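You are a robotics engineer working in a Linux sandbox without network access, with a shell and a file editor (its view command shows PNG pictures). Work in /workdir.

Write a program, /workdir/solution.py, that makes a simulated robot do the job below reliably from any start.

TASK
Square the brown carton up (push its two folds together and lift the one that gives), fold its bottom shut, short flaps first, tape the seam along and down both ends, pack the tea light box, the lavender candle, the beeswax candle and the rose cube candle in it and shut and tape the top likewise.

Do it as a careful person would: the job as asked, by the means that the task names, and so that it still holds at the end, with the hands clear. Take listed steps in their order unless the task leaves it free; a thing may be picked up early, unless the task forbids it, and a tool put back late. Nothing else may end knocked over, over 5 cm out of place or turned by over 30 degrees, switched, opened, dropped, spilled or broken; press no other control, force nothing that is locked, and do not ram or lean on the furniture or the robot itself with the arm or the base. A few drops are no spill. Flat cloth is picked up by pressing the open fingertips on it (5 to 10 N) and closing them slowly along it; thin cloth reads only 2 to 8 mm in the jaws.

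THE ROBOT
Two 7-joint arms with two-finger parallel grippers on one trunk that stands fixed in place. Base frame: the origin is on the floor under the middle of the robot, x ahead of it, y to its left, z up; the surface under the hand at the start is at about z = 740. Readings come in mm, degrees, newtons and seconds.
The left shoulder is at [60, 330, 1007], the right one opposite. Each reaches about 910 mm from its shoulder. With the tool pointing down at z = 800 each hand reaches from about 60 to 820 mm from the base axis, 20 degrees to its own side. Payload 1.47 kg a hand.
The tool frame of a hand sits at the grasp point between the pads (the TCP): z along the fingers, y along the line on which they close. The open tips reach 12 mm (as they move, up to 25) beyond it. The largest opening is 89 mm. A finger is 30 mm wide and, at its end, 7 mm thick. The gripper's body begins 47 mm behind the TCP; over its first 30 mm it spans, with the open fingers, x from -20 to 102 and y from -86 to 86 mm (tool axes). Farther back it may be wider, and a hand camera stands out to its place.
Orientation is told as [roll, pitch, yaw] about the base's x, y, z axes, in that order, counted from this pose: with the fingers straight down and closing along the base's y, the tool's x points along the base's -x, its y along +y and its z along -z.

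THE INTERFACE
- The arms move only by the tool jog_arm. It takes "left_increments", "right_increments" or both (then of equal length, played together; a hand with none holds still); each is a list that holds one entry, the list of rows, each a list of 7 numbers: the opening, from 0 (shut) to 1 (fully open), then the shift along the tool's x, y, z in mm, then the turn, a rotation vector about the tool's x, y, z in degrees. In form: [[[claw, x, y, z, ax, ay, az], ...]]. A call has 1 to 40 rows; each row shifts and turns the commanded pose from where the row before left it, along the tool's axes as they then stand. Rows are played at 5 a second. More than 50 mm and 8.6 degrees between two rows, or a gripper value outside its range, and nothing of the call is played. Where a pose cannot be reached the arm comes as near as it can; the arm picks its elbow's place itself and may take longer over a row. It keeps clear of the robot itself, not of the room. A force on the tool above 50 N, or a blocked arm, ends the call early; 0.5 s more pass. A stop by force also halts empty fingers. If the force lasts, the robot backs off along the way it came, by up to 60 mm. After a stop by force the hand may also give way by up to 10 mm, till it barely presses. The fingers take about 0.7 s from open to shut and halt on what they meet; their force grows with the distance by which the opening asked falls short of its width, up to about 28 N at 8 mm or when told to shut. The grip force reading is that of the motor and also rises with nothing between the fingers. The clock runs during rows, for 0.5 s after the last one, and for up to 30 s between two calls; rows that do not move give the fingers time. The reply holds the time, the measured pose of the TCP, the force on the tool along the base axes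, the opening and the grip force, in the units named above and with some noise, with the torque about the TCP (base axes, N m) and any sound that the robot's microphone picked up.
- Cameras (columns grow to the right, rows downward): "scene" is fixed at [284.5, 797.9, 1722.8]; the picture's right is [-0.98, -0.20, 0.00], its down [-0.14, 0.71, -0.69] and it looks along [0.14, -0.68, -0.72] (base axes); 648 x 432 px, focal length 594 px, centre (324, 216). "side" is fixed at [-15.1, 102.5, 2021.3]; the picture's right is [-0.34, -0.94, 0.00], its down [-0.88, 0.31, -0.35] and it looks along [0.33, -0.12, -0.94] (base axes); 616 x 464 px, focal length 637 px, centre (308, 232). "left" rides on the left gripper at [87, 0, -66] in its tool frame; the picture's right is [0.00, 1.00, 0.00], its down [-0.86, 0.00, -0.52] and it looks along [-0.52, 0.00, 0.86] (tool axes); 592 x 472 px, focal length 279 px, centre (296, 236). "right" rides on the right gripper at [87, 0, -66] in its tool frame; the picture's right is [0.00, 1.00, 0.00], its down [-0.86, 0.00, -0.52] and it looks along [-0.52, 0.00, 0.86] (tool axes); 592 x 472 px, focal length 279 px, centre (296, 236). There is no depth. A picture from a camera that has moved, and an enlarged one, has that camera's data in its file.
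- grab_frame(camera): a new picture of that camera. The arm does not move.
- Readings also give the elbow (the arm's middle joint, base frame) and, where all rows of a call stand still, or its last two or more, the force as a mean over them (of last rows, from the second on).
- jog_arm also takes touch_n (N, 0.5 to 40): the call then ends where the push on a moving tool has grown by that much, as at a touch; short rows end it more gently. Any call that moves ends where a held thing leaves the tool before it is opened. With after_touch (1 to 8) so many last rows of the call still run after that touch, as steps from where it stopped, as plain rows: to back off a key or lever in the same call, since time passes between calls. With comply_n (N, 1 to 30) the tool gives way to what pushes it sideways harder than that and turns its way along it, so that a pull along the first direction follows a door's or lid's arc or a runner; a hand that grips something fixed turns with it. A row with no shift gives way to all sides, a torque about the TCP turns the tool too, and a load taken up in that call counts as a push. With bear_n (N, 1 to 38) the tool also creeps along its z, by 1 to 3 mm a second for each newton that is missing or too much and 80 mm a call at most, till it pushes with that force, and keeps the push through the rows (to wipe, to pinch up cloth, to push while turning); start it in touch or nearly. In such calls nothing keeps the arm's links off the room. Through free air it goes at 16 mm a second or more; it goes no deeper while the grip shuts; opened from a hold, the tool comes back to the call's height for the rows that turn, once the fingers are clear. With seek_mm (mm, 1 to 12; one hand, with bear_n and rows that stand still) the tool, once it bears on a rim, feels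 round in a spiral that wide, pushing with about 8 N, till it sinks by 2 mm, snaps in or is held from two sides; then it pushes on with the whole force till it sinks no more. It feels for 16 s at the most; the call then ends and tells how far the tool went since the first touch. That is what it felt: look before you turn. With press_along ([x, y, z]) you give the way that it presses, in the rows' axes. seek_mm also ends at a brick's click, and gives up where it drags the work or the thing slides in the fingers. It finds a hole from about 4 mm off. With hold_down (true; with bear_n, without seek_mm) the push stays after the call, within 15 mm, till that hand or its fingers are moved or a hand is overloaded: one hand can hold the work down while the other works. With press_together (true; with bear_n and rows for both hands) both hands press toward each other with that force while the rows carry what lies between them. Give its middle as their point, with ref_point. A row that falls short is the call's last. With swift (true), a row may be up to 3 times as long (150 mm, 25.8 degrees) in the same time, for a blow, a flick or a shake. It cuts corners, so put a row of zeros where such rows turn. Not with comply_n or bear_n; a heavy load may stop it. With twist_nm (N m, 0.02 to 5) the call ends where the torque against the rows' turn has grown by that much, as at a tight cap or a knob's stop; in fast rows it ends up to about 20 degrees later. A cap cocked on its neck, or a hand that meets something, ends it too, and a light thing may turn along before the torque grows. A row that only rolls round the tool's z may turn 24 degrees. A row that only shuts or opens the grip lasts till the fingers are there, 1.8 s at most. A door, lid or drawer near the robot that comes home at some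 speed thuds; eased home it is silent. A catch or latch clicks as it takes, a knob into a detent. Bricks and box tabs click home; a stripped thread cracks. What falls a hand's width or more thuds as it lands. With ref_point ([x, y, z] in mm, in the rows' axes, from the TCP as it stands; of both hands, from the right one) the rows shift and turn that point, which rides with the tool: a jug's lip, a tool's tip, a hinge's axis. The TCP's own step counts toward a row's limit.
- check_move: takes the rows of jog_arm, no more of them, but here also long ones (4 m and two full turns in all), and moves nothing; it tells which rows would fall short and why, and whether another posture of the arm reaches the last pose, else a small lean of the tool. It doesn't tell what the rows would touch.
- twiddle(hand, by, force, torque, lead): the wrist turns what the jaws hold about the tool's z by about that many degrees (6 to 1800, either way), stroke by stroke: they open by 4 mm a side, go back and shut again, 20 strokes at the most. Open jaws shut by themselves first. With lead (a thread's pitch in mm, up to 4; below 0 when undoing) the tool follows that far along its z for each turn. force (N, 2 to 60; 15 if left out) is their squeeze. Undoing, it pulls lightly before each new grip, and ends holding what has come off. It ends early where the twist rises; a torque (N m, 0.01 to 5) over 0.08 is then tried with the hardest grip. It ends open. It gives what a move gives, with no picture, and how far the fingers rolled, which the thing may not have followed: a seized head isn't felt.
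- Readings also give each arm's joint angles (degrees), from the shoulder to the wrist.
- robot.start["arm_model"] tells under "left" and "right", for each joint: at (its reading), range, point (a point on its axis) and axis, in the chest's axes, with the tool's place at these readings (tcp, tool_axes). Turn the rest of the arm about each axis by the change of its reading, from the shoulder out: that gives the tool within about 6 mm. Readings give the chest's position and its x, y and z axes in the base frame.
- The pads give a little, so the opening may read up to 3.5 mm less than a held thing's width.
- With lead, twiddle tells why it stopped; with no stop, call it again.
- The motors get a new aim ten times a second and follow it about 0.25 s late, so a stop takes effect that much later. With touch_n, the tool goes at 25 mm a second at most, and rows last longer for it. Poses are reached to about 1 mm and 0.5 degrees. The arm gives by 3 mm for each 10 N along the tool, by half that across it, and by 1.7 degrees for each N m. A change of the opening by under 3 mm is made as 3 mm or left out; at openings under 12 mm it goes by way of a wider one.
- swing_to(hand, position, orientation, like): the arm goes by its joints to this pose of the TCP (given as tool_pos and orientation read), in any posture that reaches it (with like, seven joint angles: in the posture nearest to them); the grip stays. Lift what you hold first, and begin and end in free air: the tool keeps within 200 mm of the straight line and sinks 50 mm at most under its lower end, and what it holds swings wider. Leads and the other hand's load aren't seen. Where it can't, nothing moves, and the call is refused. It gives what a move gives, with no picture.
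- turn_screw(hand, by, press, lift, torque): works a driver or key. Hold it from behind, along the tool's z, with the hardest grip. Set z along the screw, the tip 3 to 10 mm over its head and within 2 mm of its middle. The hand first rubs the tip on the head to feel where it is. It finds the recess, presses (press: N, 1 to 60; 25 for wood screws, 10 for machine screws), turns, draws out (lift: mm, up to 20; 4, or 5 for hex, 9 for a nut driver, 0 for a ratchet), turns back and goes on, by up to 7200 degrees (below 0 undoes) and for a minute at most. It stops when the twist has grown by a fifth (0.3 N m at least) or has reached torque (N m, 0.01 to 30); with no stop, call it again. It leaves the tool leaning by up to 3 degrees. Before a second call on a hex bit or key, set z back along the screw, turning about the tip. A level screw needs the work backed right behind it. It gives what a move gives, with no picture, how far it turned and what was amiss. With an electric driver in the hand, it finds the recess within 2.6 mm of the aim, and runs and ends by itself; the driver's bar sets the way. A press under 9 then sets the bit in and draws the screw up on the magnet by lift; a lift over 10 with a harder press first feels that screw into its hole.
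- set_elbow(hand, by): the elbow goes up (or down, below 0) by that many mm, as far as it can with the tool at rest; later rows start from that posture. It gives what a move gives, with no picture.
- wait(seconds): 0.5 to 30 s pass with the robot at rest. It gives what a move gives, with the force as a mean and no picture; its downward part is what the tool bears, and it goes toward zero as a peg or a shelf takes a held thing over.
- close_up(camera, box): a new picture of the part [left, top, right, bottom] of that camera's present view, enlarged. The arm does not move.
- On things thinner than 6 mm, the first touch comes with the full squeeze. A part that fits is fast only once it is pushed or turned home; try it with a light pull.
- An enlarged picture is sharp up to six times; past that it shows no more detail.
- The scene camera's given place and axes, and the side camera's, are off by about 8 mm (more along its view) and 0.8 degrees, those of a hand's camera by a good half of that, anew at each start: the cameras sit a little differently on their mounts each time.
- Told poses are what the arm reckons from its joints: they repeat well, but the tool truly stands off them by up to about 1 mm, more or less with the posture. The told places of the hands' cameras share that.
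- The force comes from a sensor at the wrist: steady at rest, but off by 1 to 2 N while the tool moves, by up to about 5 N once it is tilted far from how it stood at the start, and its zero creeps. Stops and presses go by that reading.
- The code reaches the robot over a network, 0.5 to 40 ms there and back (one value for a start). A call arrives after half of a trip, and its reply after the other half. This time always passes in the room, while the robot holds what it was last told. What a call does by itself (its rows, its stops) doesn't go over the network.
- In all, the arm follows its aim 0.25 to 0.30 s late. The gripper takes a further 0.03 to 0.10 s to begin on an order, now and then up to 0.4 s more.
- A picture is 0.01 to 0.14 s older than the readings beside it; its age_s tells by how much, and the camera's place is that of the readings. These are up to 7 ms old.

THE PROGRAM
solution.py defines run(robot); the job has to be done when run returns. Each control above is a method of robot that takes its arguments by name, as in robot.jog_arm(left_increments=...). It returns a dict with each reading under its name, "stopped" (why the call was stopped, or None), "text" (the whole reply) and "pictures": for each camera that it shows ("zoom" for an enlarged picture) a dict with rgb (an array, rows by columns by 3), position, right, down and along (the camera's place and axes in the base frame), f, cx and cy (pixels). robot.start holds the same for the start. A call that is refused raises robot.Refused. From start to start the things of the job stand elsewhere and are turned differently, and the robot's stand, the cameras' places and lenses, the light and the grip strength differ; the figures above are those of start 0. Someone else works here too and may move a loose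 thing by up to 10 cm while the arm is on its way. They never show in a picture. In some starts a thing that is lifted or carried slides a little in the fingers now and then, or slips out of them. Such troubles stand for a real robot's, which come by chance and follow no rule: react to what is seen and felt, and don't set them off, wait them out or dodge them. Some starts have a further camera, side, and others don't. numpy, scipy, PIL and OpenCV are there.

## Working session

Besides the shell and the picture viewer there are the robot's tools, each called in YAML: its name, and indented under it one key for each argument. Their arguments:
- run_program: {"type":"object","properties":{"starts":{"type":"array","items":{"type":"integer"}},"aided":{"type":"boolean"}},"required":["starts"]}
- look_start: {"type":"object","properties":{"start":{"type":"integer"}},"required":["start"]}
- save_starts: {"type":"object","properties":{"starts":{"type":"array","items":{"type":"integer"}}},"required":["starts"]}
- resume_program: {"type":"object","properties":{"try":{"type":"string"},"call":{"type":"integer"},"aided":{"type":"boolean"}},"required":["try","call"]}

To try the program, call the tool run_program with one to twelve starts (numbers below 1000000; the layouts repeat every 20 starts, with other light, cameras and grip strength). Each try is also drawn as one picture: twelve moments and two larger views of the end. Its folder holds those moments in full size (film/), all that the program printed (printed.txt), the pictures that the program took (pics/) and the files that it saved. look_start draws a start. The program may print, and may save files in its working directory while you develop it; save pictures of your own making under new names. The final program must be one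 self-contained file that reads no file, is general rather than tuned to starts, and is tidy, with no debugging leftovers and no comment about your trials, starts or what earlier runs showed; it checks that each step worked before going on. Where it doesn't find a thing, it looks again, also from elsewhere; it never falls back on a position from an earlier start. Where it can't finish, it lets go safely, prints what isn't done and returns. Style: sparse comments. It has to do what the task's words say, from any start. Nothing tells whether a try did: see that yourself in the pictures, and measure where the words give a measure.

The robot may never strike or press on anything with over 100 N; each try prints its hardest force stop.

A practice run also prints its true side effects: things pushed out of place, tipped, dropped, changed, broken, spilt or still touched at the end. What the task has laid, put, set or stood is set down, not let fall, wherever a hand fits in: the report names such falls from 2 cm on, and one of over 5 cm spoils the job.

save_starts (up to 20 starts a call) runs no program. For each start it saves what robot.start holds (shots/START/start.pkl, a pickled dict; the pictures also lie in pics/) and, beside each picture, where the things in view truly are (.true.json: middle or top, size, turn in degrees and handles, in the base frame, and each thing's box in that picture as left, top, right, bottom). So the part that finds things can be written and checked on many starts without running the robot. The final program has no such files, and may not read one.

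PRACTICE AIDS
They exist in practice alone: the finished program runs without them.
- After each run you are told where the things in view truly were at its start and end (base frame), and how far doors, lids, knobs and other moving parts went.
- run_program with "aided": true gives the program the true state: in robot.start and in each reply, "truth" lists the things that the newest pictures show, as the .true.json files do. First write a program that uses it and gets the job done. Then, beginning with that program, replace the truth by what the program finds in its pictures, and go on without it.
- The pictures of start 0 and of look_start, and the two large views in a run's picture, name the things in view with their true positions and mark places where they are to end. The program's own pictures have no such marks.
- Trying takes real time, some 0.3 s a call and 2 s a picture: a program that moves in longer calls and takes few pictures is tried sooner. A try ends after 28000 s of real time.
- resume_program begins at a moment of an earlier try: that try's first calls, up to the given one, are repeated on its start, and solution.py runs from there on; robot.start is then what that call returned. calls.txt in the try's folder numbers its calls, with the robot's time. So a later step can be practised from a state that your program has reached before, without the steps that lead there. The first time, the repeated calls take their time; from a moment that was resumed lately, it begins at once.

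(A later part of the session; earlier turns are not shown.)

```bash
cd /workdir; cat src/m1.py src/m2.py; ls runs | tail -12; cat runs/048*/log.txt | cut -c1-170 | head -120
```

```text
def ends(b,j,z):
    box=j.things['carton']
    def st(h):
        out=-box.u*SIDE[h]; return box.p+out*150+Z*z,leaning(out,out,22),89
    j.gather(st); snap(b,'left','end'); snap(b,'right','end'); j.park(*HANDS)
def test(b,j):
    j.things['carton']=box=Thing('standing',(489.5,-120.5),-70.7); box.size[1:]=137,155
    b.unwind('right')
    j.tape(103.2); ends(b,j,130); print(b.heard)
def test(b,j):
    pics=[(h,b.last['pictures'][h],b.pose(h),b.opening(h)) for h in HANDS]; T=tr(b); Q=[{h:b.joints(h) for h in HANDS}]*2
    for h in HANDS: b.unwind(h)
    for x,y,z,yaw,tilt in ((540,170,300,15,0),(500,250,300,90,-31),(470,170,290,90,0),(450,170,300,140,-12)):
        P=[]
        for h in HANDS:
            d=level(yaw*SIDE[h]); P.append(b.path(h).over(vec(x,y*SIDE[h]-110,TABLE+z),leaning(d,d,tilt),SPAN,lambda *a:0).rest(2))
        s=b.play(*P); T.update(tr(b))
        for h in HANDS:
            r=b.robot.grab_frame(camera=h); T.update(tr(b,r)); pics.append((h,r['pictures'][h],b.pose(h),b.opening(h))); Q.append({h:b.joints(h) for h in HANDS})
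        note(b,f'{s}')
    pickle.dump((pics,T,Q),open('survey.pkl','wb'))
039_start4
040_start4
041_start4
042_start4
043_start4
044_start4
045_start4
046_start4
047_start4
048_start4
049_start0
049_start1
      limber right [25] [ 85. -43. -63. 118. -38.  87.  33.]
  704 gripped 22.0: lF[ 0.3 -0.8  0.3] J4:60 rF[0.6 0.2 1.1] J4:39 C[553, -97, 792] y-71 t90 Bt=29 Ft=32 Rt=88 
      glide [ 64.6 -45.4 -54.9 121.4 -49.7  62.5  29.1] [  76.1  -73.7  -63.4  137.5  -79.6   36.7 -145.2] 27 20 of 27
  719 upright 22.0: lF[ 0.4 -0.7  0.4] J4:60 rF[0. 0. 0.] J7:29 C[553, -97, 792] y-71 t90 Bt=29 Ft=32 Rt=88 
[97.7 16.2 -3.2] [array([ 4.1, -0.3,  4.3])]
      limber left [21] [  1. -13.  -0. 120.  -0.  73.   0.]
  735 held: lF[-5.5  5.3 20.9] J4:55 rF[0.  0.3 0.1] J7:29 C[553, -97, 792] y-71 t90 
      [-132.  -47.  -10.] at -132.8 -47.4 v-0.6 F -0.1 0.2 o22.0 
      [-108.  -47.  -10.] at -113.5 -47.5 v0.4 F -3.4 0.4 o22.0 
      [-104.7  -47.   -10. ] at -112.6 -48.2 v0.8 F -4.4 0.1 o22.0 rip
      [-102.7  -47.   -10. ] at -112.0 -48.4 v0.5 F -4.8 0.0 o22.4 
      [-101.2  -47.   -10. ] at -111.8 -48.4 v1.0 F -5.5 0.2 o22.4 
      [-101.2  -28.   -10. ] at -111.3 -29.8 v0.6 F -4.9 -0.9 o22.4 snap, rip
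      [-99.9 -28.  -10. ] at -110.7 -29.7 v0.6 F -5.2 -0.9 o22.4 
      [-99.9 -10.  -10. ] at -110.1 -12.1 v0.2 F -5.2 -0.8 o22.8 rip
      [-89.9  17.  -10. ] at -89.8 18.2 v-0.5 F -0.3 2.5 o22.0 
      [-85.9  10.  -10. ] at -84.2 16.8 v0.7 F -1.5 10.7 o22.0 rip
      [-85.9  11.  -10. ] at -84.2 16.8 v0.8 F -1.3 10.1 o22.0 
      [-85.9  11.8 -10. ] at -84.2 16.8 v0.7 F -0.7 8.2 o22.0 
      [-35.   11.8   0. ] at -33.2 17.4 v1.0 F -1.2 9.5 o22.0 rip, rip
      [-35.   12.4   0. ] at -33.1 17.5 v0.9 F -1.0 9.3 o22.0 
      [-35.   12.9   0. ] at -33.2 17.4 v1.0 F -0.7 7.7 o22.0 
      [-35.   12.9   0. ] at -33.0 17.6 v1.5 F -0.2 7.3 o22.0 
      [ 0.  12.9 10. ] at 1.5 17.2 v0.3 F -0.9 7.9 o22.0 rip, rip
      [40.  12.9 20. ] at 38.7 17.3 v0.6 F -1.2 9.7 o22.0 rip, rip
      [40.  13.7 20. ] at 38.8 17.4 v0.7 F -0.8 7.7 o22.0 
      [40.  21.7 52. ] at 40.9 22.2 v-0.4 F 0.2 -0.2 o22.0 
      [40.  13.7 52. ] at 37.4 17.0 v0.9 F 0.5 5.3 o22.0 
      [40.  12.7 52. ] at 37.2 16.1 v0.4 F 0.7 6.5 o22.0 
      [65.  12.7 52. ] at 62.6 16.0 v0.1 F 0.4 5.7 o22.0 rip
      [65.  11.9 52. ] at 62.4 16.0 v-0.1 F 0.2 5.9 o22.0 
      [65.  11.2 52. ] at 62.0 16.0 v-0.0 F 0.6 7.0 o22.0 
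      [90.  11.2 52. ] at 87.0 15.5 v-0.1 F 0.0 6.4 o22.0 rip
      [107 -10  52] at 110.8 -13.6 v-0.6 F 2.5 0.2 o22.0 rip
      [102. -12.  52.] at 109.2 -16.3 v-0.8 F 4.9 0.2 o22.4 rip
      [100.6 -12.   52. ] at 108.7 -16.9 v-0.5 F 5.4 0.4 o22.4 
      [100.6 -30.   52. ] at 108.6 -35.0 v-0.4 F 5.0 0.0 o22.4 rip
      [ 99.3 -30.   52. ] at 108.5 -35.1 v-0.5 F 5.7 0.7 o22.4 
      [ 99.3 -47.   52. ] at 108.3 -51.6 v-0.4 F 5.5 0.1 o22.4 snap, rip
      [ 99.3 -47.   43. ] at 107.4 -51.3 v-0.8 F 5.0 -0.7 o22.4 snap
      [122. -47.  45.] at 120.6 -47.5 v1.0 F 0.1 -0.2 o22.4 
      [100  28  45] at 99.2 28.3 v0.6 F 0.1 -0.1 o22.4 
      [-145   95  -10] at -146.6 94.5 v1.4 F -0.2 -0.2 o22.0 
  836 gun down: lF[ 2.7 -1.6  3.5] J4:60 rF[-0.5  0.1  2.3] J4:41 C[554, -98, 792] y-71 t90 Lt=93 Rt=93 
      limber left [27] [ -0. -14.   1. 121.  -0.  73.   0.]
      limber right [30] [  1. -13.  -0. 120.  -0.  73.   0.]
['rip', 'snap', 'rip', 'rip', 'rip', 'rip', 'rip', 'rip', 'rip', 'rip', 'rip', 'rip', 'rip', 'rip', 'rip', 'rip', 'snap', 'rip', 'snap']
 856.5 END: l [ 469.5  331.2 1028.1] F[ 1.  -0.8  0.4] o88.8 | r [ 469.9 -330.4 1029.7] F[ 0.1  0.2 -0.3] o88.8 | C[554, -98, 792] y-71 t90 Lt=93 Rt=93 
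```

```bash
cd /workdir && cat vis.py slot.py; cat shots/0/pics/*scene*.true.json | head -c 3500; ls runs/049_start0
```

```text
import glob,pickle,sys,time
from PIL import Image
exec(''.join(open(f).read() for f in sorted(glob.glob('/workdir/src/[12]*.py'))))
np.set_printoptions(precision=1,suppress=True,linewidth=200)
def note(b,t,f=0): print(t)
NAMES={'tea':'tea light box','lavender':'lavender candle','beeswax':'beeswax candle','rose':'rose cube candle','gun':'red tape gun','carton':'brown carton'}
def true(T,n):
    t=T[NAMES[n]]; x=Thing(n,t['centre'],t['yaw'])
    if n=='gun': x.place(x.at(-93.3,-16.8),x.yaw)
    if n=='carton': x=Carton(x.at(65,0),x.yaw)
    return x
def draw(view,things,size=None,scale=3):
    im=cv2.resize(view.rgb,None,fx=scale,fy=scale,interpolation=cv2.INTER_CUBIC); A=[]
    for t in things:
        for _,P,_,_ in edge_clues(t,[view],1):
            uv=(view.project(t.p+P@t.axes.T)+.5)*scale; A.append(uv)
            for q in uv: cv2.circle(im,(int(q[0]),int(q[1])),max(1,scale//3),(0,255,255),-1)
    if size:
        A=np.vstack(A); c=(A.max(0)+A.min(0))/2; r=int(np.ptp(A,axis=0).max()*1.25)
        im=cv2.resize(cv2.getRectSubPix(im,(r,r),(float(c[0]),float(c[1]))),(size,size),interpolation=cv2.INTER_AREA)
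    return im
def sheet(ims,cols):
    ims=ims+[ims[0]*0]*(-len(ims)%cols)
    Image.fromarray(np.vstack([np.hstack(ims[i:i+cols]) for i in range(0,len(ims),cols)])).save('/workdir/v/m.png')
if __name__=='__main__':
  for f in sorted(glob.glob('runs/049*/survey.pkl')):
    pics,T,Q=pickle.load(open(f,'rb')); t0=time.time()
    V=[]
    for h,p,pose,o in pics: V.append(View(h,p,hand_balls(*pose,o))); V[-1].rgb=p['rgb']
    for h in HANDS:
        vs=[v for v in V if v.hand==h]; m=camera_mount(vs); w=wood_tone(vs)
        for v in vs: v.correct(m,w)
    print('t',time.time()-t0); ims=[]
    for n in NAMES:
        x=Carton((0,0),0) if n=='carton' else Thing(n,(0,0),0); t0=time.time()
        s=discover(x,V); t=true(T,n); o=''
        for h in HANDS:
            y=x.but(); fit(y,[v for v in V if v.hand==h],0,0); o+=f' {h[0]}{(y.p-t.p)[:2]}'
        print(n,f'{s:.2f}',(x.p-t.p)[:2],round(wrap(x.yaw-t.yaw,PERIOD[n] or 1e-3),1),o,f'{time.time()-t0:.1f}s')
        ims+=[draw(v,[x],330,4) for v in best_views(V,x.p)[:2]]
  sheet(ims,4)
from vis import *
box=Carton((0,0),0).but(shear=90,pitch=-270,bottom=(90,)*4,top=(-62,0,-62,0))
for name,(along,across,roll0) in SLOTS.items():
  w,h=GOODS[name][1:]; o=[]
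  for roll in ([0] if not roll0 else np.sign(roll0)*vec(18,22,26)):
   for tilt in (0,5,10,15,20):
    r=[]
    for low in (10,14,18):
        slot=Thing(name,box.at(along,across),90); edge,rolled=slot.p+box.u*np.sign(roll)*w/2,turn(box.v,roll)
        R=leaning(Y,-Y,tilt); p=slot.at(0,0,low+8)-R[:,2]*(tip(w)-8)
        put,R=edge+rolled@(p-edge)+Z*CARD*(2 if roll else 1),rolled@R
        c=[]
        for q,op in ((put,w+9),(put-R[:,2]*25,w+9),(put+X*np.sign(roll)*10+Z*10,w),(put+X*np.sign(roll)*10+Z*40,w),(put-R[:,2]*25+Z*30,w+9)):
            B,rad=hand_balls(q,R,op); c.append((box.distance(B)-rad).min())
        r.append(np.round(c).astype(int))
    print(name,roll,tilt,*r)
{"time_s": 0.0, "things": [{"name": "brown carton", "centre": [312.0, -43.0, 742.0], "size": [190.0, 101.0, 4.0], "yaw": -71.0, "tilt": 0, "foot_top_z": [740.0, 743.0], "box": [372, 283, 421, 291]}, {"name": "tea light box", "centre": [384.0, 156.0, 758.0], "size": [82.0, 42.0, 36.0], "yaw": 3.0, "tilt": 0, "foot_top_z": [740.0, 776.0], "box": [315, 301, 360, 335]}, {"name": "brown carton inside", "top": [270.0, -57.0, 808.0], "size": [178.0, 118.0], "yaw": -71.0}, {"name": "lavender candle", "centre": [266.0, 120.0, 760.0], "size": [58.0, 58.0, 40.0], "yaw": -69.0, "tilt": 0, "foot_top_z": [740.0, 780.0], "box": [385, 295, 416, 331]}, {"name": "beeswax candle", "centre": [494.0, 144.0, 757.0], "size": [50.0, 50.0, 35.0], "yaw": -33.0, "tilt": 0, "foot_top_z": [740.0, 775.0], "box": [271, 288, 297, 318]}, {"name": "rose cube candle", "centre": [551.0, 45.0, 758.0], "size": [44.0, 44.0, 36.0], "yaw": -173.0, "tilt": 0, "foot_top_z": [740.0, 776.0], "box": [258, 247, 282, 274]}, {"name": "brown carton back top flap", "centre": [434.0, -137.0, 750.0], "handles": [[458.0, -129.0, 750.0]], "moves": "turns",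 "axis": [-0.33, 0.94, 0.0], "pivot": [403.0, -148.0, 750.0], "now": 0.0, "shut_open": [90.0, 0.0], "box": [325, 182, 361, 242]}, {"name": "brown carton back wall", "centre": [355.0, -165.0, 750.0], "moves": "turns", "axis": [-0.94, -0.33, 0.0], "pivot": [387.0, -255.0, 748.0], "now": 178.0, "shut_open": [90.0, 0.0], "box": [348, 178, 408, 241]}, {"name": "red tape gun", "centre": [429.0, -337.0, 769.0], "size": [307.0, 125.0, 58.0], "yaw": 9.0, "tilt": 0, "foot_top_z": [740.0, 798.0], "handles": [[339.0, -369.0, 769.0]], "box": [337, 159, 356, 173]}, {"name": "brown carton back bottom flap", "centre": [276.0, -193.0, 750.0], "handles": [[263.0, -230.0, 750.0]], "moves": "turns", "axis": [0.33, -0.94, 0.0], "pivot": [308.0, -182.0, 750.0], "now": 0.0, "shut_open": [90.0, 0.0], "box": [390, 176, 436, 235]}, {"name": "brown carton front top flap", "centre": [391.0, -15.0, 742.0], "handles": [[415.0, -6.0, 742.0]], "moves": "turns", "axis": [0.33, -0.94, 0.0], "pivot": [360.0, -26.0, 742.0], "now": 0.0, "shut_open": [90.0, 0.0], "box": [328, 226, 372, 293]}, {"name": "brown carton left top flap", "centre": [378.0, 12.0, 748.0], "handles": [[401.0, 21.0, 748.0]], "moves": "turns", "axis": [-0.33, 0.94, -0.03], "pivot": [346.0, 1.0, 748.0], "now": 0.0, "shut_open": [90.0, 0.0], "box": [334, 241, 374, 291]}, {"name": "brown carton left wall", "centre": [302.0, -14.0, 748.0], "moves": "turns", "axis": [-0.94, -0.33, 0.0], "pivot": [324.0, -76.0, 748.0], "now": 2.0, "shut_open": [90.0, 0.0], "box": [363, 236, 420, 289]}, {"name": "brown carton front bottom flap", "centre": [233.0, -70.0, 742.0], "handles": [[200.0, -50.0, 742.0]], "moves": "turns", "axis": [-0.33, 0.94, 0.0], "pivot": [264.0, -59.0, 742.0], "now": 0.0, "shut_open": [90.0, 0.0], "box": [407, 233, 451, 284]}, {"name":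 "brown carton left bottom flap", "centre": [227.0, -41.0, 748.0], "handles": [[210.0, -68.0, 749.0]], "moves": "turns", "axis": [0.33, -0.94, 0.03], "pivot": [258.0, -30.0, 748.0], "now": 0.0, "shut_open": [90.0, 0.0], "box": [406, 234, 450, 283]}, {"name": "carton leaflet", "centre": [772.0, -50.0, 873.0], "size": [420.0, 193.0, 265.0], "yaw": -90.0, "tilt": 0, "foot_top_z": [740.0, 1005.0], "box": [90, 65, 255, 298]}]}calls.txt
film
film.png
log.txt
pics
printed.txt
rec.pkl
solution.py
survey.pkl
```

View /workdir/start0/pics/000_side.png

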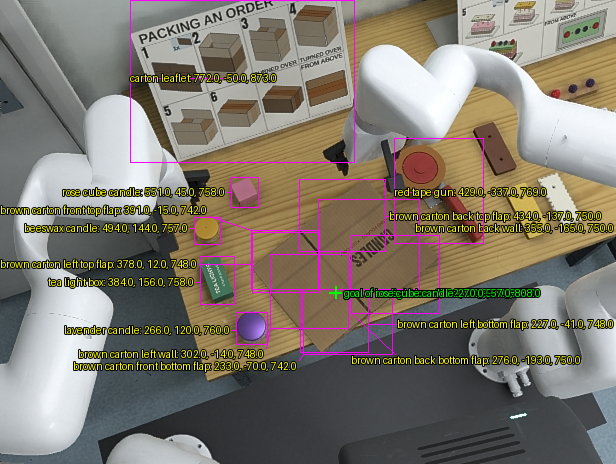

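```bash
cd /workdir && ls src src_v1 && grep -n "TAIL\|TAPING\|GUN_ORIGIN" src_v1/20*.py; for r in 029 034 038 044 045; do echo == $r; sed -n '/^def test/,$p' runs/${r}*/solution.py | cut -c1-220; done
```

```text
src:
10_core.py
20_things.py
25_eyes.py
30_bench.py
30_job.py
80_dev.py
base0.py
m1.py
m2.py
t1.py
t2.py
t3.py
t4.py
t5.py
t6.py
t7.py
t8.py
t9.py
tc.py

src_v1:
10_core.py
20_things.py
30_job.py
80_dev.py
base0.py
m1.py
m2.py
t1.py
t2.py
t3.py
t4.py
t5.py
t6.py
t7.py
t8.py
t9.py
tc.py
5:CARD, LONG, SHORT, DEEP, FLAP, TAIL = 3.5, 95.0, 65.0, 50.75, 65.3, 47.0
8:GUN_ORIGIN, ROLLER = vec(-93.3, -16.8, 29), vec(235, -30, 0)
11:TAPING = ((-145, 95, -10), (-132, -TAIL, -10), (-110, -TAIL, -10), (-110, 12, -10), (-35, 12, 0), (40, 12, 20),
12:          (40, 12, 52), (110, 12, 52), (110, -TAIL, 52), (110, -TAIL, 35), (122, 20, 45))
== 029
def test(b,j):
    W=((480,-100),-66)
    j.handle(Thing('lying',*W),(68.5,68.5),(0,0))
    j.handle(Thing('standing',*W),(68.5,116),(50,-40))
    j.fold_short(166.7); j.fold_long(166.7); j.park(*HANDS); b.wait(1); j.hold_shut(166.7)
== 034
def test(b,j):
    for h in HANDS: b.unwind(h)
    j.square()
    j.park(*HANDS); snap(b,'side','sq'); j.eyes.update()
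    print(j.things['carton'].p,j.things['carton'].yaw)
    j.handle(Thing('lying',(510,-90),-78),(68.5,68.5),(0,0))
    j.handle(Thing('standing',(510,-90),-78),(68.5,116),(50,-40))
    j.park(*HANDS); b.wait(); j.eyes.update()
    print(j.things['carton'].p,j.things['carton'].yaw)
    j.fold_short(166.7); j.fold_long(166.7)
    j.park(*HANDS); b.wait(); j.eyes.update()
    print(j.things['carton'].p,j.things['carton'].yaw)
== 038
def test(b,j):
    j.things['carton']=Thing('lying',(480,-104),-95)
    j.park(*HANDS)
    W=((490,-120),-70)
    j.handle(Thing('lying',*W),(68.5,68.5),(0,0))
    j.handle(Thing('standing',*W),(68.5,116),(50,-40))
    j.park(*HANDS); b.wait(); j.eyes.update()
    print(j.things['carton'].p,j.things['carton'].yaw)
    j.fold_short(166.7); j.fold_long(166.7)
    j.park(*HANDS); b.wait(); j.eyes.update()
    print(j.things['carton'].p,j.things['carton'].yaw)
    way=j.fetch_gun(170.2); print(gun_true(b),way); snap(b,'right','hub')
    j.hold_shut(166.7)
== 044
def test(b,j):
    j.things['carton']=box=Thing('standing',(489,-120),-69); box.size[2]=171
    W=((490,-120),-70)
    j.handle(Thing('lying',*W),(116,68.5),(50,-40))
    j.handle(Thing('standing',*W),(68.5,54.3),(50,-40)); j.things['carton'].size[2]=171
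    j.park(*HANDS); snap(b,'side','up')
    j.spread_long(105); j.park(*HANDS); zoom(b,'side',box.at(0,0,80),400,'spread')
== 045
def test(b,j):
    j.things['carton']=box=Thing('standing',(489.5,-120.5),-71); box.size[1:]=270,171
    for n in SLOTS:
        j.pack(n); goods(b,j)
    j.park(*HANDS); zoom(b,'side',box.at(0,0,60),300,'packed')
```

```bash
cd /workdir && for r in 034 038 044 045; do echo == $r; cat runs/${r}*/log.txt | sed 's/  */ /g;s/\[ /[/g' | cut -c1-170 | head -48; done
```

```text
== 034
 limber left [30] [8. -13. -7. 120. -2. 73. 1.]
 limber right [30] [2. -13. -2. 120. -1. 73. 0.]
 32 folds {'left': np.float64(0.02358138433419299), 'right': np.float64(0.4935309421957754)}: lF[0.1 5.6 1.5] J4:61 rF[-1.2 -5.6 0.7] J4:37 C[483, -58, 742] y-95 t0 Bw=17
 34 sq 2 Fr=20.7 du=-2.8 dz=0.9: lF[0.5 18.6 5. ] J4:62 rF[-3.2 -20.4 2. ] J4:38 C[484, -57, 742] y-95 t0 Bw=178 Lw=2 
 36 sq 8 Fr=20.8 du=-2.4 dz=-1.4: lF[1. 19.3 5. ] J4:62 rF[-2.6 -20.8 0.6] J4:38 C[485, -56, 745] y-95 t2 Bw=178 Lw=2 
 38 sq 14 Fr=20.7 du=-1.0 dz=-2.4: lF[-0.2 18. 6.2] J4:62 rF[-2.7 -20.8 1.7] J4:38 C[485, -56, 749] y-95 t4 Bw=178 Lw=2 
 40 sq 22 Fr=16.2 du=2.3 dz=-2.1: lF[0.9 13.2 4.4] J4:61 rF[-1.9 -16.5 2.1] J4:38 C[485, -54, 754] y-95 t7 Bw=178 Lw=2 
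 42 sq 30 Fr=14.7 du=7.1 dz=-2.0: lF[1.6 11.5 3.8] J4:61 rF[-1.6 -15.3 2.7] J4:39 C[485, -51, 759] y-95 t10 Bw=178 Lw=2 
 44 sq 40 Fr=11.2 du=15.1 dz=-0.3: lF[0.2 17.5 6.1] J4:62 rF[-1.2 -12.1 2.9] J4:40 C[485, -56, 765] y-95 t14 Bw=178 Lw=2 
 46 sq 50 Fr=15.1 du=24.8 dz=1.2: lF[0.4 24.6 6.8] J4:63 rF[-1.4 -17.4 5.1] J4:41 C[485, -60, 770] y-95 t17 Bw=178 Lw=2 
 48 sq 60 Fr=2.0 du=5.2 dz=0.6: lF[-0.5 3.7 2.2] J4:62 rF[-0.4 -2.6 0.8] J4:42 C[480, -95, 743] y-95 t1 Bw=124 Lw=56 
 50 sq 70 Fr=1.9 du=2.4 dz=-1.4: lF[-0.3 4.8 3.8] J4:59 rF[0.1 -2.8 1. ] J4:43 C[479, -107, 742] y-95 t0 Bw=112 Lw=68 
 52 sq 80 Fr=7.9 du=4.8 dz=-2.2: lF[-1.2 10.8 4. ] J4:58 rF[-1.2 -4.8 7.2] J4:44 C[479, -118, 742] y-95 t0 Bw=103 Lw=77 
 54 sq 90 Fr=11.0 du=4.2 dz=-0.7: lF[-1.3 9.3 -1. ] J4:57 rF[-1.5 -3.3 11. ] J4:45 C[479, -120, 742] y-95 t0 Bw=92 Lw=88 
 56 sq 97 Fr=12.4 du=1.5 dz=0.0: lF[-1.9 6.1 -3.4] J4:56 rF[-1.6 -0.7 12.6] J4:46 C[478, -123, 743] y-95 t0 Bw=83 Lw=97 
 58 sq 97 Fr=12.3 du=1.2 dz=-0.1: lF[-1.7 5.9 -3.2] J4:56 rF[-1.5 -0.6 12.5] J4:46 C[478, -123, 743] y-94 t0 Bw=83 Lw=97 
 60 left away: lF[-2.9 1.7 -2.1] J4:51 rF[-1.2 0.3 12.1] J4:46 C[478, -123, 742] y-94 t0 Bw=83 Lw=97 
 62 sq 104 Fr=11.0 du=118.3 dz=0.3: lF[-3. 1.7 -2.4] J4:51 rF[-1.1 1.1 11.1] J4:46 C[478, -123, 742] y-94 t0 Bw=76 Lw=104 
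 64 sq 111 Fr=9.2 du=118.8 dz=1.0: lF[-2.8 1.7 -2.3] J4:51 rF[-0.5 1.7 9.2] J4:47 C[479, -123, 742] y-94 t0 Bw=69 Lw=111 
 66 sq 118 Fr=7.7 du=119.3 dz=1.8: lF[-3. 1.9 -2.2] J4:51 rF[-0.6 2.3 7.5] J4:48 C[479, -123, 742] y-94 t0 Bw=62 Lw=118 
 68 sq 125 Fr=5.1 du=119.0 dz=2.0: lF[-2.8 1.9 -2. ] J4:51 rF[0.8 1.6 5.1] J4:48 C[479, -123, 742] y-94 t0 Bw=55 Lw=125 
 73 sq 133 Fr=0.7 du=122.7 dz=-0.6: lF[-3. 1.8 -2.2] J4:51 rF[-0.3 -0.4 1.4] J4:48 C[479, -123, 742] y-94 t0 Bw=46 Lw=134 
 93 squared: lF[-3.1 1.9 -2.1] J4:51 rF[0.1 0.1 -0.1] J4:49 C[479, -108, 742] y-95 t0 Bw=89 Lw=91 
[479. -108. 740.] -95.0
 limber left [30] [-3. -13. 3. 120. 1. 73. -1.]
 limber right [30] [2. -13. -2. 120. -1. 73. 0.]
 111 squeeze -1.5 3.5: lF[0.1 3.4 0.8] J4:59 rF[0. -3.6 -0.3] J4:40 C[480, -108, 742] y-95 t0 Bw=90 Lw=90 
 112 squeeze -3.1 5.4: lF[-0.3 5.5 1.2] J4:59 rF[-0.5 -5.4 0. ] J4:40 C[480, -108, 742] y-95 t0 Bw=90 Lw=90 
 116 turned: lF[-0.6 4.9 -0.5] J4:52 rF[0.8 -5.2 -0.2] J4:60 C[510, -90, 753] y-78 t0 Bw=90 Lw=90 
 118 down: lF[-0.7 4.6 0.9] J4:52 rF[0.4 -5.1 0.2] J4:60 C[511, -90, 742] y-78 t0 Bw=90 Lw=90 
 122 free: lF[0.2 -0.2 0. ] J4:48 rF[0. 0.1 -0.2] J4:62 C[510, -90, 742] y-78 t0 Bw=91 Lw=89 
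 limber left [7] [-78. -36. 61. 119. 31. 82. -27.]
 limber right [24] [-40. -17. 35. 120. 10. 74. -9.]
 141 squeeze -1.5 3.1: lF[-0.5 3.2 -1. ] J5:38 rF[1. -2.9 -0.4] J4:38 C[510, -90, 742] y-78 t0 Bw=90 Lw=90 
 142 squeeze -3.2 5.4: lF[-0.6 5.5 -0.4] J5:37 rF[1.3 -5.1 -0.4] J4:38 C[510, -90, 742] y-78 t0 Bw=90 Lw=90 
 148 turned: lF[-2. 3.7 -5.9] J3:54 rF[1. -6. -1.2] J4:43 C[445, -103, 869] y-78 t91 Bw=90 Lb=1 Lw=90 
 150 down: lF[-2.5 5.3 -3.8] J3:54 rF[1.1 -6.7 0.5] J4:44 C[446, -104, 857] y-78 t90 Bt=1 Bw=90 Lb=1 Lw=90 
 154 free: lF[-0.6 -1.7 -5.9] J1:56 rF[-0.2 -0.3 -0.8] J4:40 C[444, -104, 856] y-78 t90 Bt=1 Bw=90 Lb=1 Lw=90 
[509.3 -90.1 740. ] -78.0
 limber left [30] [-3. -13. 3. 120. 1. 73. -1.]
 limber right [30] [-3. -13. 3. 120. 1. 73. -1.]
 174 short 15: lF[-1.1 3.6 1.1] J7:55 rF[0.7 -3.4 0.2] J4:69 C[444, -103, 856] y-78 t90 Bt=1 Bw=90 Lb=15 Lw=90 Rb=14 
 180 short 155: lF[-0.1 -1.4 2.8] J7:51 rF[0.1 2.3 2.5] J4:62 C[444, -103, 856] y-78 t90 Bt=1 Bw=90 Ft=1 Lb=145 Lw=90 Rb=145 
 197 short free: lF[-0.1 0.1 -0.1] J7:52 rF[-0.3 -0.1 0. ] J4:69 C[444, -103, 856] y-78 t90 Bw=90 Ft=1 Lb=90 Lw=90 Rb=90 
 limber left [30] [-3. -14. 2. 121. 1. 73. -0.]
 limber right [30] [-1. -13. 2. 120. 0. 73. 0.]
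 211 long 15: lF[4.5 0.6 -0.5] J7:60 rF[-4. -1.1 1.5] J4:39 C[444, -103, 856] y-78 t90 Bb=10 Bw=90 Fb=11 Ft=1 Lb=90 Lw=90 Rb=90 
 213 long 50: lF[3.4 2.2 6.5] J7:62 rF[-4.1 -1.2 5.3] J4:42 C[444, -103, 856] y-78 t90 Bb=38 Bt=1 Bw=90 Fb=43 Ft=1 Lb=90 Lw=90 Rb=90 
== 038
 limber left [30] [-65. -26. 55. 120. 21. 77. -18.]
 limber right [30] [0. -13. -0. 120. 0. 73. -0.]
 111 squeeze -1.5 4.0: lF[-0.2 4.1 0.4] J3:60 rF[-0.5 -3.9 0.1] J4:40 C[480, -104, 742] y-95 t0 
 112 squeeze -2.9 5.9: lF[0.1 5.8 0.3] J3:60 rF[-0.9 -5.9 -0.1] J4:40 C[481, -103, 742] y-95 t0 
 116 turned: lF[-1.4 5.4 0.2] J4:53 rF[1.4 -5.4 -0.5] J4:62 C[490, -120, 754] y-70 t1 
 118 down: lF[-2.6 5.1 3. ] J4:53 rF[1.3 -4.9 -0.3] J4:62 C[490, -120, 742] y-70 t0 
 121 free: lF[0. 0. 0.5] J4:48 rF[-0.2 0.3 -0.3] J4:65 C[489, -119, 742] y-70 t0 
 limber left [14] [-70. -29. 58. 119. 25. 78. -22.]
 limber right [24] [-3. -14. 3. 121. 1. 73. -0.]
 138 squeeze -1.5 3.8: lF[-1.7 3.5 1. ] J4:38 rF[1.5 -3.5 -0.4] J4:37 C[490, -120, 742] y-70 t0 
 139 squeeze -2.9 5.6: lF[-1.8 5. 1.4] J4:38 rF[1.8 -5.6 -0.4] J4:37 C[490, -120, 742] y-70 t0 
 145 turned: lF[-3.6 5. -5.7] J3:48 rF[2.2 -6.7 -1.1] J4:41 C[427, -142, 869] y-70 t91 
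 147 down: lF[-4.1 4.8 -4. ] J3:48 rF[2.4 -7.5 1.4] J4:42 C[427, -143, 858] y-70 t91 
 150 free: lF[-1.4 -1.6 -5.6] J3:52 rF[-0.2 -0.7 -0.8] J4:36 C[426, -143, 856] y-70 t90 
[488.7 -120.2 740. ] -70.0
 limber left [30] [2. -13. -2. 120. -1. 73. 0.]
 limber right [30] [2. -13. -2. 120. -0. 73. 0.]
 170 short 15: lF[-1.4 3.5 1.1] J7:39 rF[1.2 -4. 0.2] J4:71 C[427, -142, 856] y-69 t90 Lb=15 Rb=14 
 176 short 155: lF[0.8 -1.4 2.8] J7:32 rF[-0.5 1.5 2.7] J4:62 C[426, -142, 856] y-70 t90 Lb=145 Rb=147 
 193 short free: lF[0.1 -0.3 -0.2] J7:36 rF[0. 0. -0.3] J4:70 C[426, -142, 856] y-70 t90 
 limber left [30] [-0. -14. -0. 121. 0. 73. 0.]
 limber right [30] [3. -13. -2. 120. -1. 73. 1.]
 207 long 15: lF[4.1 1. -0.5] J7:55 rF[-4.1 -1.4 0.9] J4:39 C[426, -142, 856] y-70 t90 Bb=10 Fb=11 
 210 long 50: lF[2.8 2.9 5.8] J7:57 rF[-3.5 -0.5 5.7] J4:42 C[426, -142, 856] y-70 t90 Bb=39 Fb=43 
 212 long 85: lF[-0.7 1.5 6.7] J7:60 rF[-0.1 1.7 6.9] J4:43 C[426, -142, 856] y-70 t90 Bb=76 Fb=80 
 223 long free: lF[-0.5 -0.1 0. ] J7:54 rF[0.2 0.2 -0.3] J4:36 C[425, -142, 856] y-70 t90 Bb=44 Fb=46 
[487.7 -119.2 740. ] -70.0
 limber right [28] [-90. 51. 117. 117. -43. 92. 37.]
 240 gripped 22.0: lF[2. -2. 2.3] J4:60 rF[2.5 1.2 2.6] J4:37 C[425, -142, 856] y-70 t90 
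 glide [-107.1 54.8 124.4 120.7 -59.4 70.6 34.6] [-98.5 79.2 121.6 133.9 -79.6 46.3 -146. ] 20 -11 of 27
TROUBLE Trouble('the gun cannot be brought to the carton') [('run', 821), ('test', 847), ('fetch_gun', 694)]
 246.4 END: l [469.3 330.4 1029.2] F[2.3 -1.9 2.1] o0.0 | r [538.9 -420.6 1109.9] F[0.1 0. -3.8] o22.0 | C[425, -142, 856] y-70 t90 Bb=44 Fb=46 
== 044
 limber left [19] [-62. -24. 52. 120. 19. 76. -17.]
 limber right [24] [1. -13. -0. 120. -0. 73. 0.]
 398 squeeze -1.5 3.4: lF[-1.9 3.2 1.1] J4:39 rF[1.6 -2.8 0.1] J4:36 C[426, -143, 857] y-69 t90 
 399 squeeze -3.1 5.3: lF[-2.1 5. 1.6] J4:39 rF[2.1 -4.8 0.3] J4:36 C[427, -143, 857] y-69 t90 
 406 turned: lF[-4.2 3.9 -4.9] J3:47 rF[2.8 -5.8 -1.5] J4:44 C[490, -120, 887] y-70 t180 
 407 down: lF[-4.4 3.7 -4.9] J3:47 rF[2.7 -5.8 0.8] J4:44 C[490, -119, 875] y-70 t180 
 411 free: lF[-0.9 -1.4 -5.8] J3:49 rF[-0.1 -0.4 -0.3] J4:39 C[490, -118, 875] y-70 t180 
 limber left [14] [-69. -28. 57. 119. 24. 78. -21.]
 limber right [25] [1. -13. -0. 120. -0. 73. 0.]
 432 squeeze -1.5 3.7: lF[-1.2 3.7 0.3] J4:38 rF[0.9 -3.4 0. ] J4:37 C[490, -118, 876] y-70 t180 
 433 squeeze -3.0 5.7: lF[-1.9 5.3 0.8] J4:38 rF[1.9 -5.4 -0.5] J4:37 C[491, -119, 875] y-71 t180 
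 440 turned: lF[-3. 4.7 -6.3] J3:45 rF[2.1 -7. -0.2] J4:43 C[553, -96, 807] y-70 t90 
 442 down: lF[-2.9 4.4 -6.4] J3:43 rF[1.8 -6.9 0.1] J4:44 C[554, -96, 794] y-70 t90 
 445 free: lF[-1.2 -1.6 -5.7] J3:47 rF[0.2 -0.4 -0.1] J4:39 C[553, -96, 792] y-71 t90 
 limber left [30] [-1. -13. 1. 120. 0. 73. -0.]
 limber right [28] [1. -13. -0. 120. -0. 73. 0.]
 468 spread 15: lF[-4.2 -1.5 2.3] J7:60 rF[4.3 1.8 0.9] J4:35 C[552, -98, 792] y-71 t90 Bt=-19 Ft=-19 
 471 spread 80: lF[1.2 -1.3 5.8] J7:64 rF[-1. -0.7 6.2] J4:27 C[553, -98, 792] y-71 t90 Bt=-73 Ft=-72 
 474 spread 128: lF[5.9 0. 3.6] J7:68 rF[-3.7 -2.8 4.9] J4:28 C[553, -98, 792] y-71 t90 Bt=-131 Ft=-122 
 485 spread free: lF[0.1 0. -0.1] J7:60 rF[0. -0.4 0. ] J4:37 C[552, -98, 792] y-71 t90 Bt=-78 Ft=-74 
 491.8 END: l [468.9 330.3 1030.2] F[2.6 -1.5 2.3] o0.0 | r [469.9 -329.9 1030.4] F[0. 0. -0.3] o0.0 | C[552, -98, 792] y-71 t90 Bt=-78 Ft=-74 
== 045
 limber left [1, 0] [1. -13. -0. 120. -0. 73. 0.]
 498 gripped tea 41.6 8.1: lF[0.4 -0.5 1. ] J4:48 rF[0.9 0. -0.3] J4:61 C[552, -97, 792] y-70 t90 Bt=-78 Ft=-73 
 507 in tea 41.6: lF[0. 0.1 -0.2] J4:45 rF[0.8 0.1 -0.3] J4:61 C[552, -97, 792] y-70 t90 Bt=-78 Ft=-73 
stopped in row 6 (left hand): the force on the tool changed by as much as was asked; the commanded pose now lies on the row's line, as far along as the tool got [1. -0.5 
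 512 put tea: lF[-0.2 0.2 0.3] J4:41 rF[0.7 -0.1 -0.4] J4:61 C[552, -96, 792] y-70 t90 Bt=-78 Ft=-73 
{'tea': ([-66.0, 9.0, 25.0], 0, 0), 'lavender': ([-298.0, 36.0, 20.0], 8, 0), 'beeswax': ([-97.0, 245.0, 17.0], 26, 0), 'rose': ([-237.0, 227.0, 18.0], -36, 0)}
 limber left [30, 29] [1. -13. -0. 120. -0. 73. 0.]
 525 gripped rose 44.0 18.9: lF[0. -0.3 0.2] J4:78 rF[0.6 0.1 -0.5] J4:61 C[552, -96, 792] y-70 t90 Bt=-78 Ft=-73 
 535 in rose 44.0: lF[-1.3 1.3 5.2] J4:74 rF[0.7 0.1 -0.3] J4:61 C[552, -96, 792] y-70 t90 Bt=-78 Ft=-73 
stopped in row 2 (left hand): the force on the tool changed by as much as was asked; the commanded pose now lies on the row's line, as far along as the tool got [0.6 0.4 
 540 put rose: lF[-0.2 0. 0.5] J4:71 rF[0.7 -0.1 -0.3] J4:61 C[552, -96, 792] y-70 t90 Bt=-78 Ft=-73 
{'tea': ([-66.0, 9.0, 25.0], 0, 0), 'lavender': ([-298.0, 36.0, 20.0], 8, 0), 'beeswax': ([-97.0, 245.0, 17.0], 26, 0), 'rose': ([66.0, -22.0, 25.0], -1, 0)}
 limber left [15, 23, 22, 30, 30, 30, 30, 30, 23, 30, 30, 30] [-57. -22. 49. 120. 17. 75. -14.]
 555 gripped lavender 57.2 18.6: lF[0.2 0.1 1.6] J4:30 rF[0.4 0.1 -0.4] J4:61 C[552, -96, 792] y-70 t90 Bt=-78 Ft=-73 
 565 in lavender 57.2: lF[-0.1 0.1 0.3] J2:52 rF[0.6 0. -0.3] J4:61 C[552, -96, 792] y-70 t90 Bt=-78 Ft=-73 
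stopped in row 3 (left hand): the force on the tool changed by as much as was asked; the commanded pose now lies on the row's line, as far along as the tool got [-0.4 0.3
 570 put lavender: lF[-0.2 0. 1. ] J2:54 rF[0.6 -0.1 -0.2] J4:61 C[552, -96, 792] y-70 t90 Bt=-78 Ft=-73 
{'tea': ([-66.0, 9.0, 25.0], 0, 0), 'lavender': ([9.0, 30.0, 26.0], -1, 5), 'beeswax': ([-97.0, 245.0, 17.0], 26, 0), 'rose': ([66.0, -22.0, 25.0], -1, 0)}
 limber left [15, 16, 7, 8, 9, 6, 5, 7, 15, 15] [-1. -13. 1. 120. 0. 73. -0.]
 586 gripped beeswax 49.2 17.9: lF[0. 0.5 -0.3] J4:37 rF[0.5 0.1 -0.2] J4:61 C[552, -96, 792] y-70 t90 Bt=-78 Ft=-73 
 596 in beeswax 49.2: lF[-0.2 0. -0.1] J4:67 rF[0.3 0. -0.3] J4:61 C[552, -96, 792] y-70 t90 Bt=-78 Ft=-73 
stopped in row 6 (left hand): the force on the tool changed by as much as was asked; the commanded pose now lies on the row's line, as far along as the tool got [-0.2 0.4
 601 put beeswax: lF[-0.2 0. 0.5] J4:66 rF[0.4 0. -0.2] J4:61 C[552, -96, 792] y-70 t90 Bt=-78 Ft=-73 
{'tea': ([-66.0, 9.0, 25.0], 0, 0), 'lavender': ([9.0, 30.0, 26.0], -1, 5), 'beeswax': ([-0.0, -30.0, 21.0], -30, 0), 'rose': ([66.0, -22.0, 25.0], -1, 0)}
 607.6 END: l [470.4 329.4 1030.7] F[0. 0. 0.7] o59.2 | r [469.9 -329.9 1030.6] F[0.2 0.1 -0.2] o0.0 | C[552, -96, 792] y-70 t90 Bt=-78 Ft=-73 
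```

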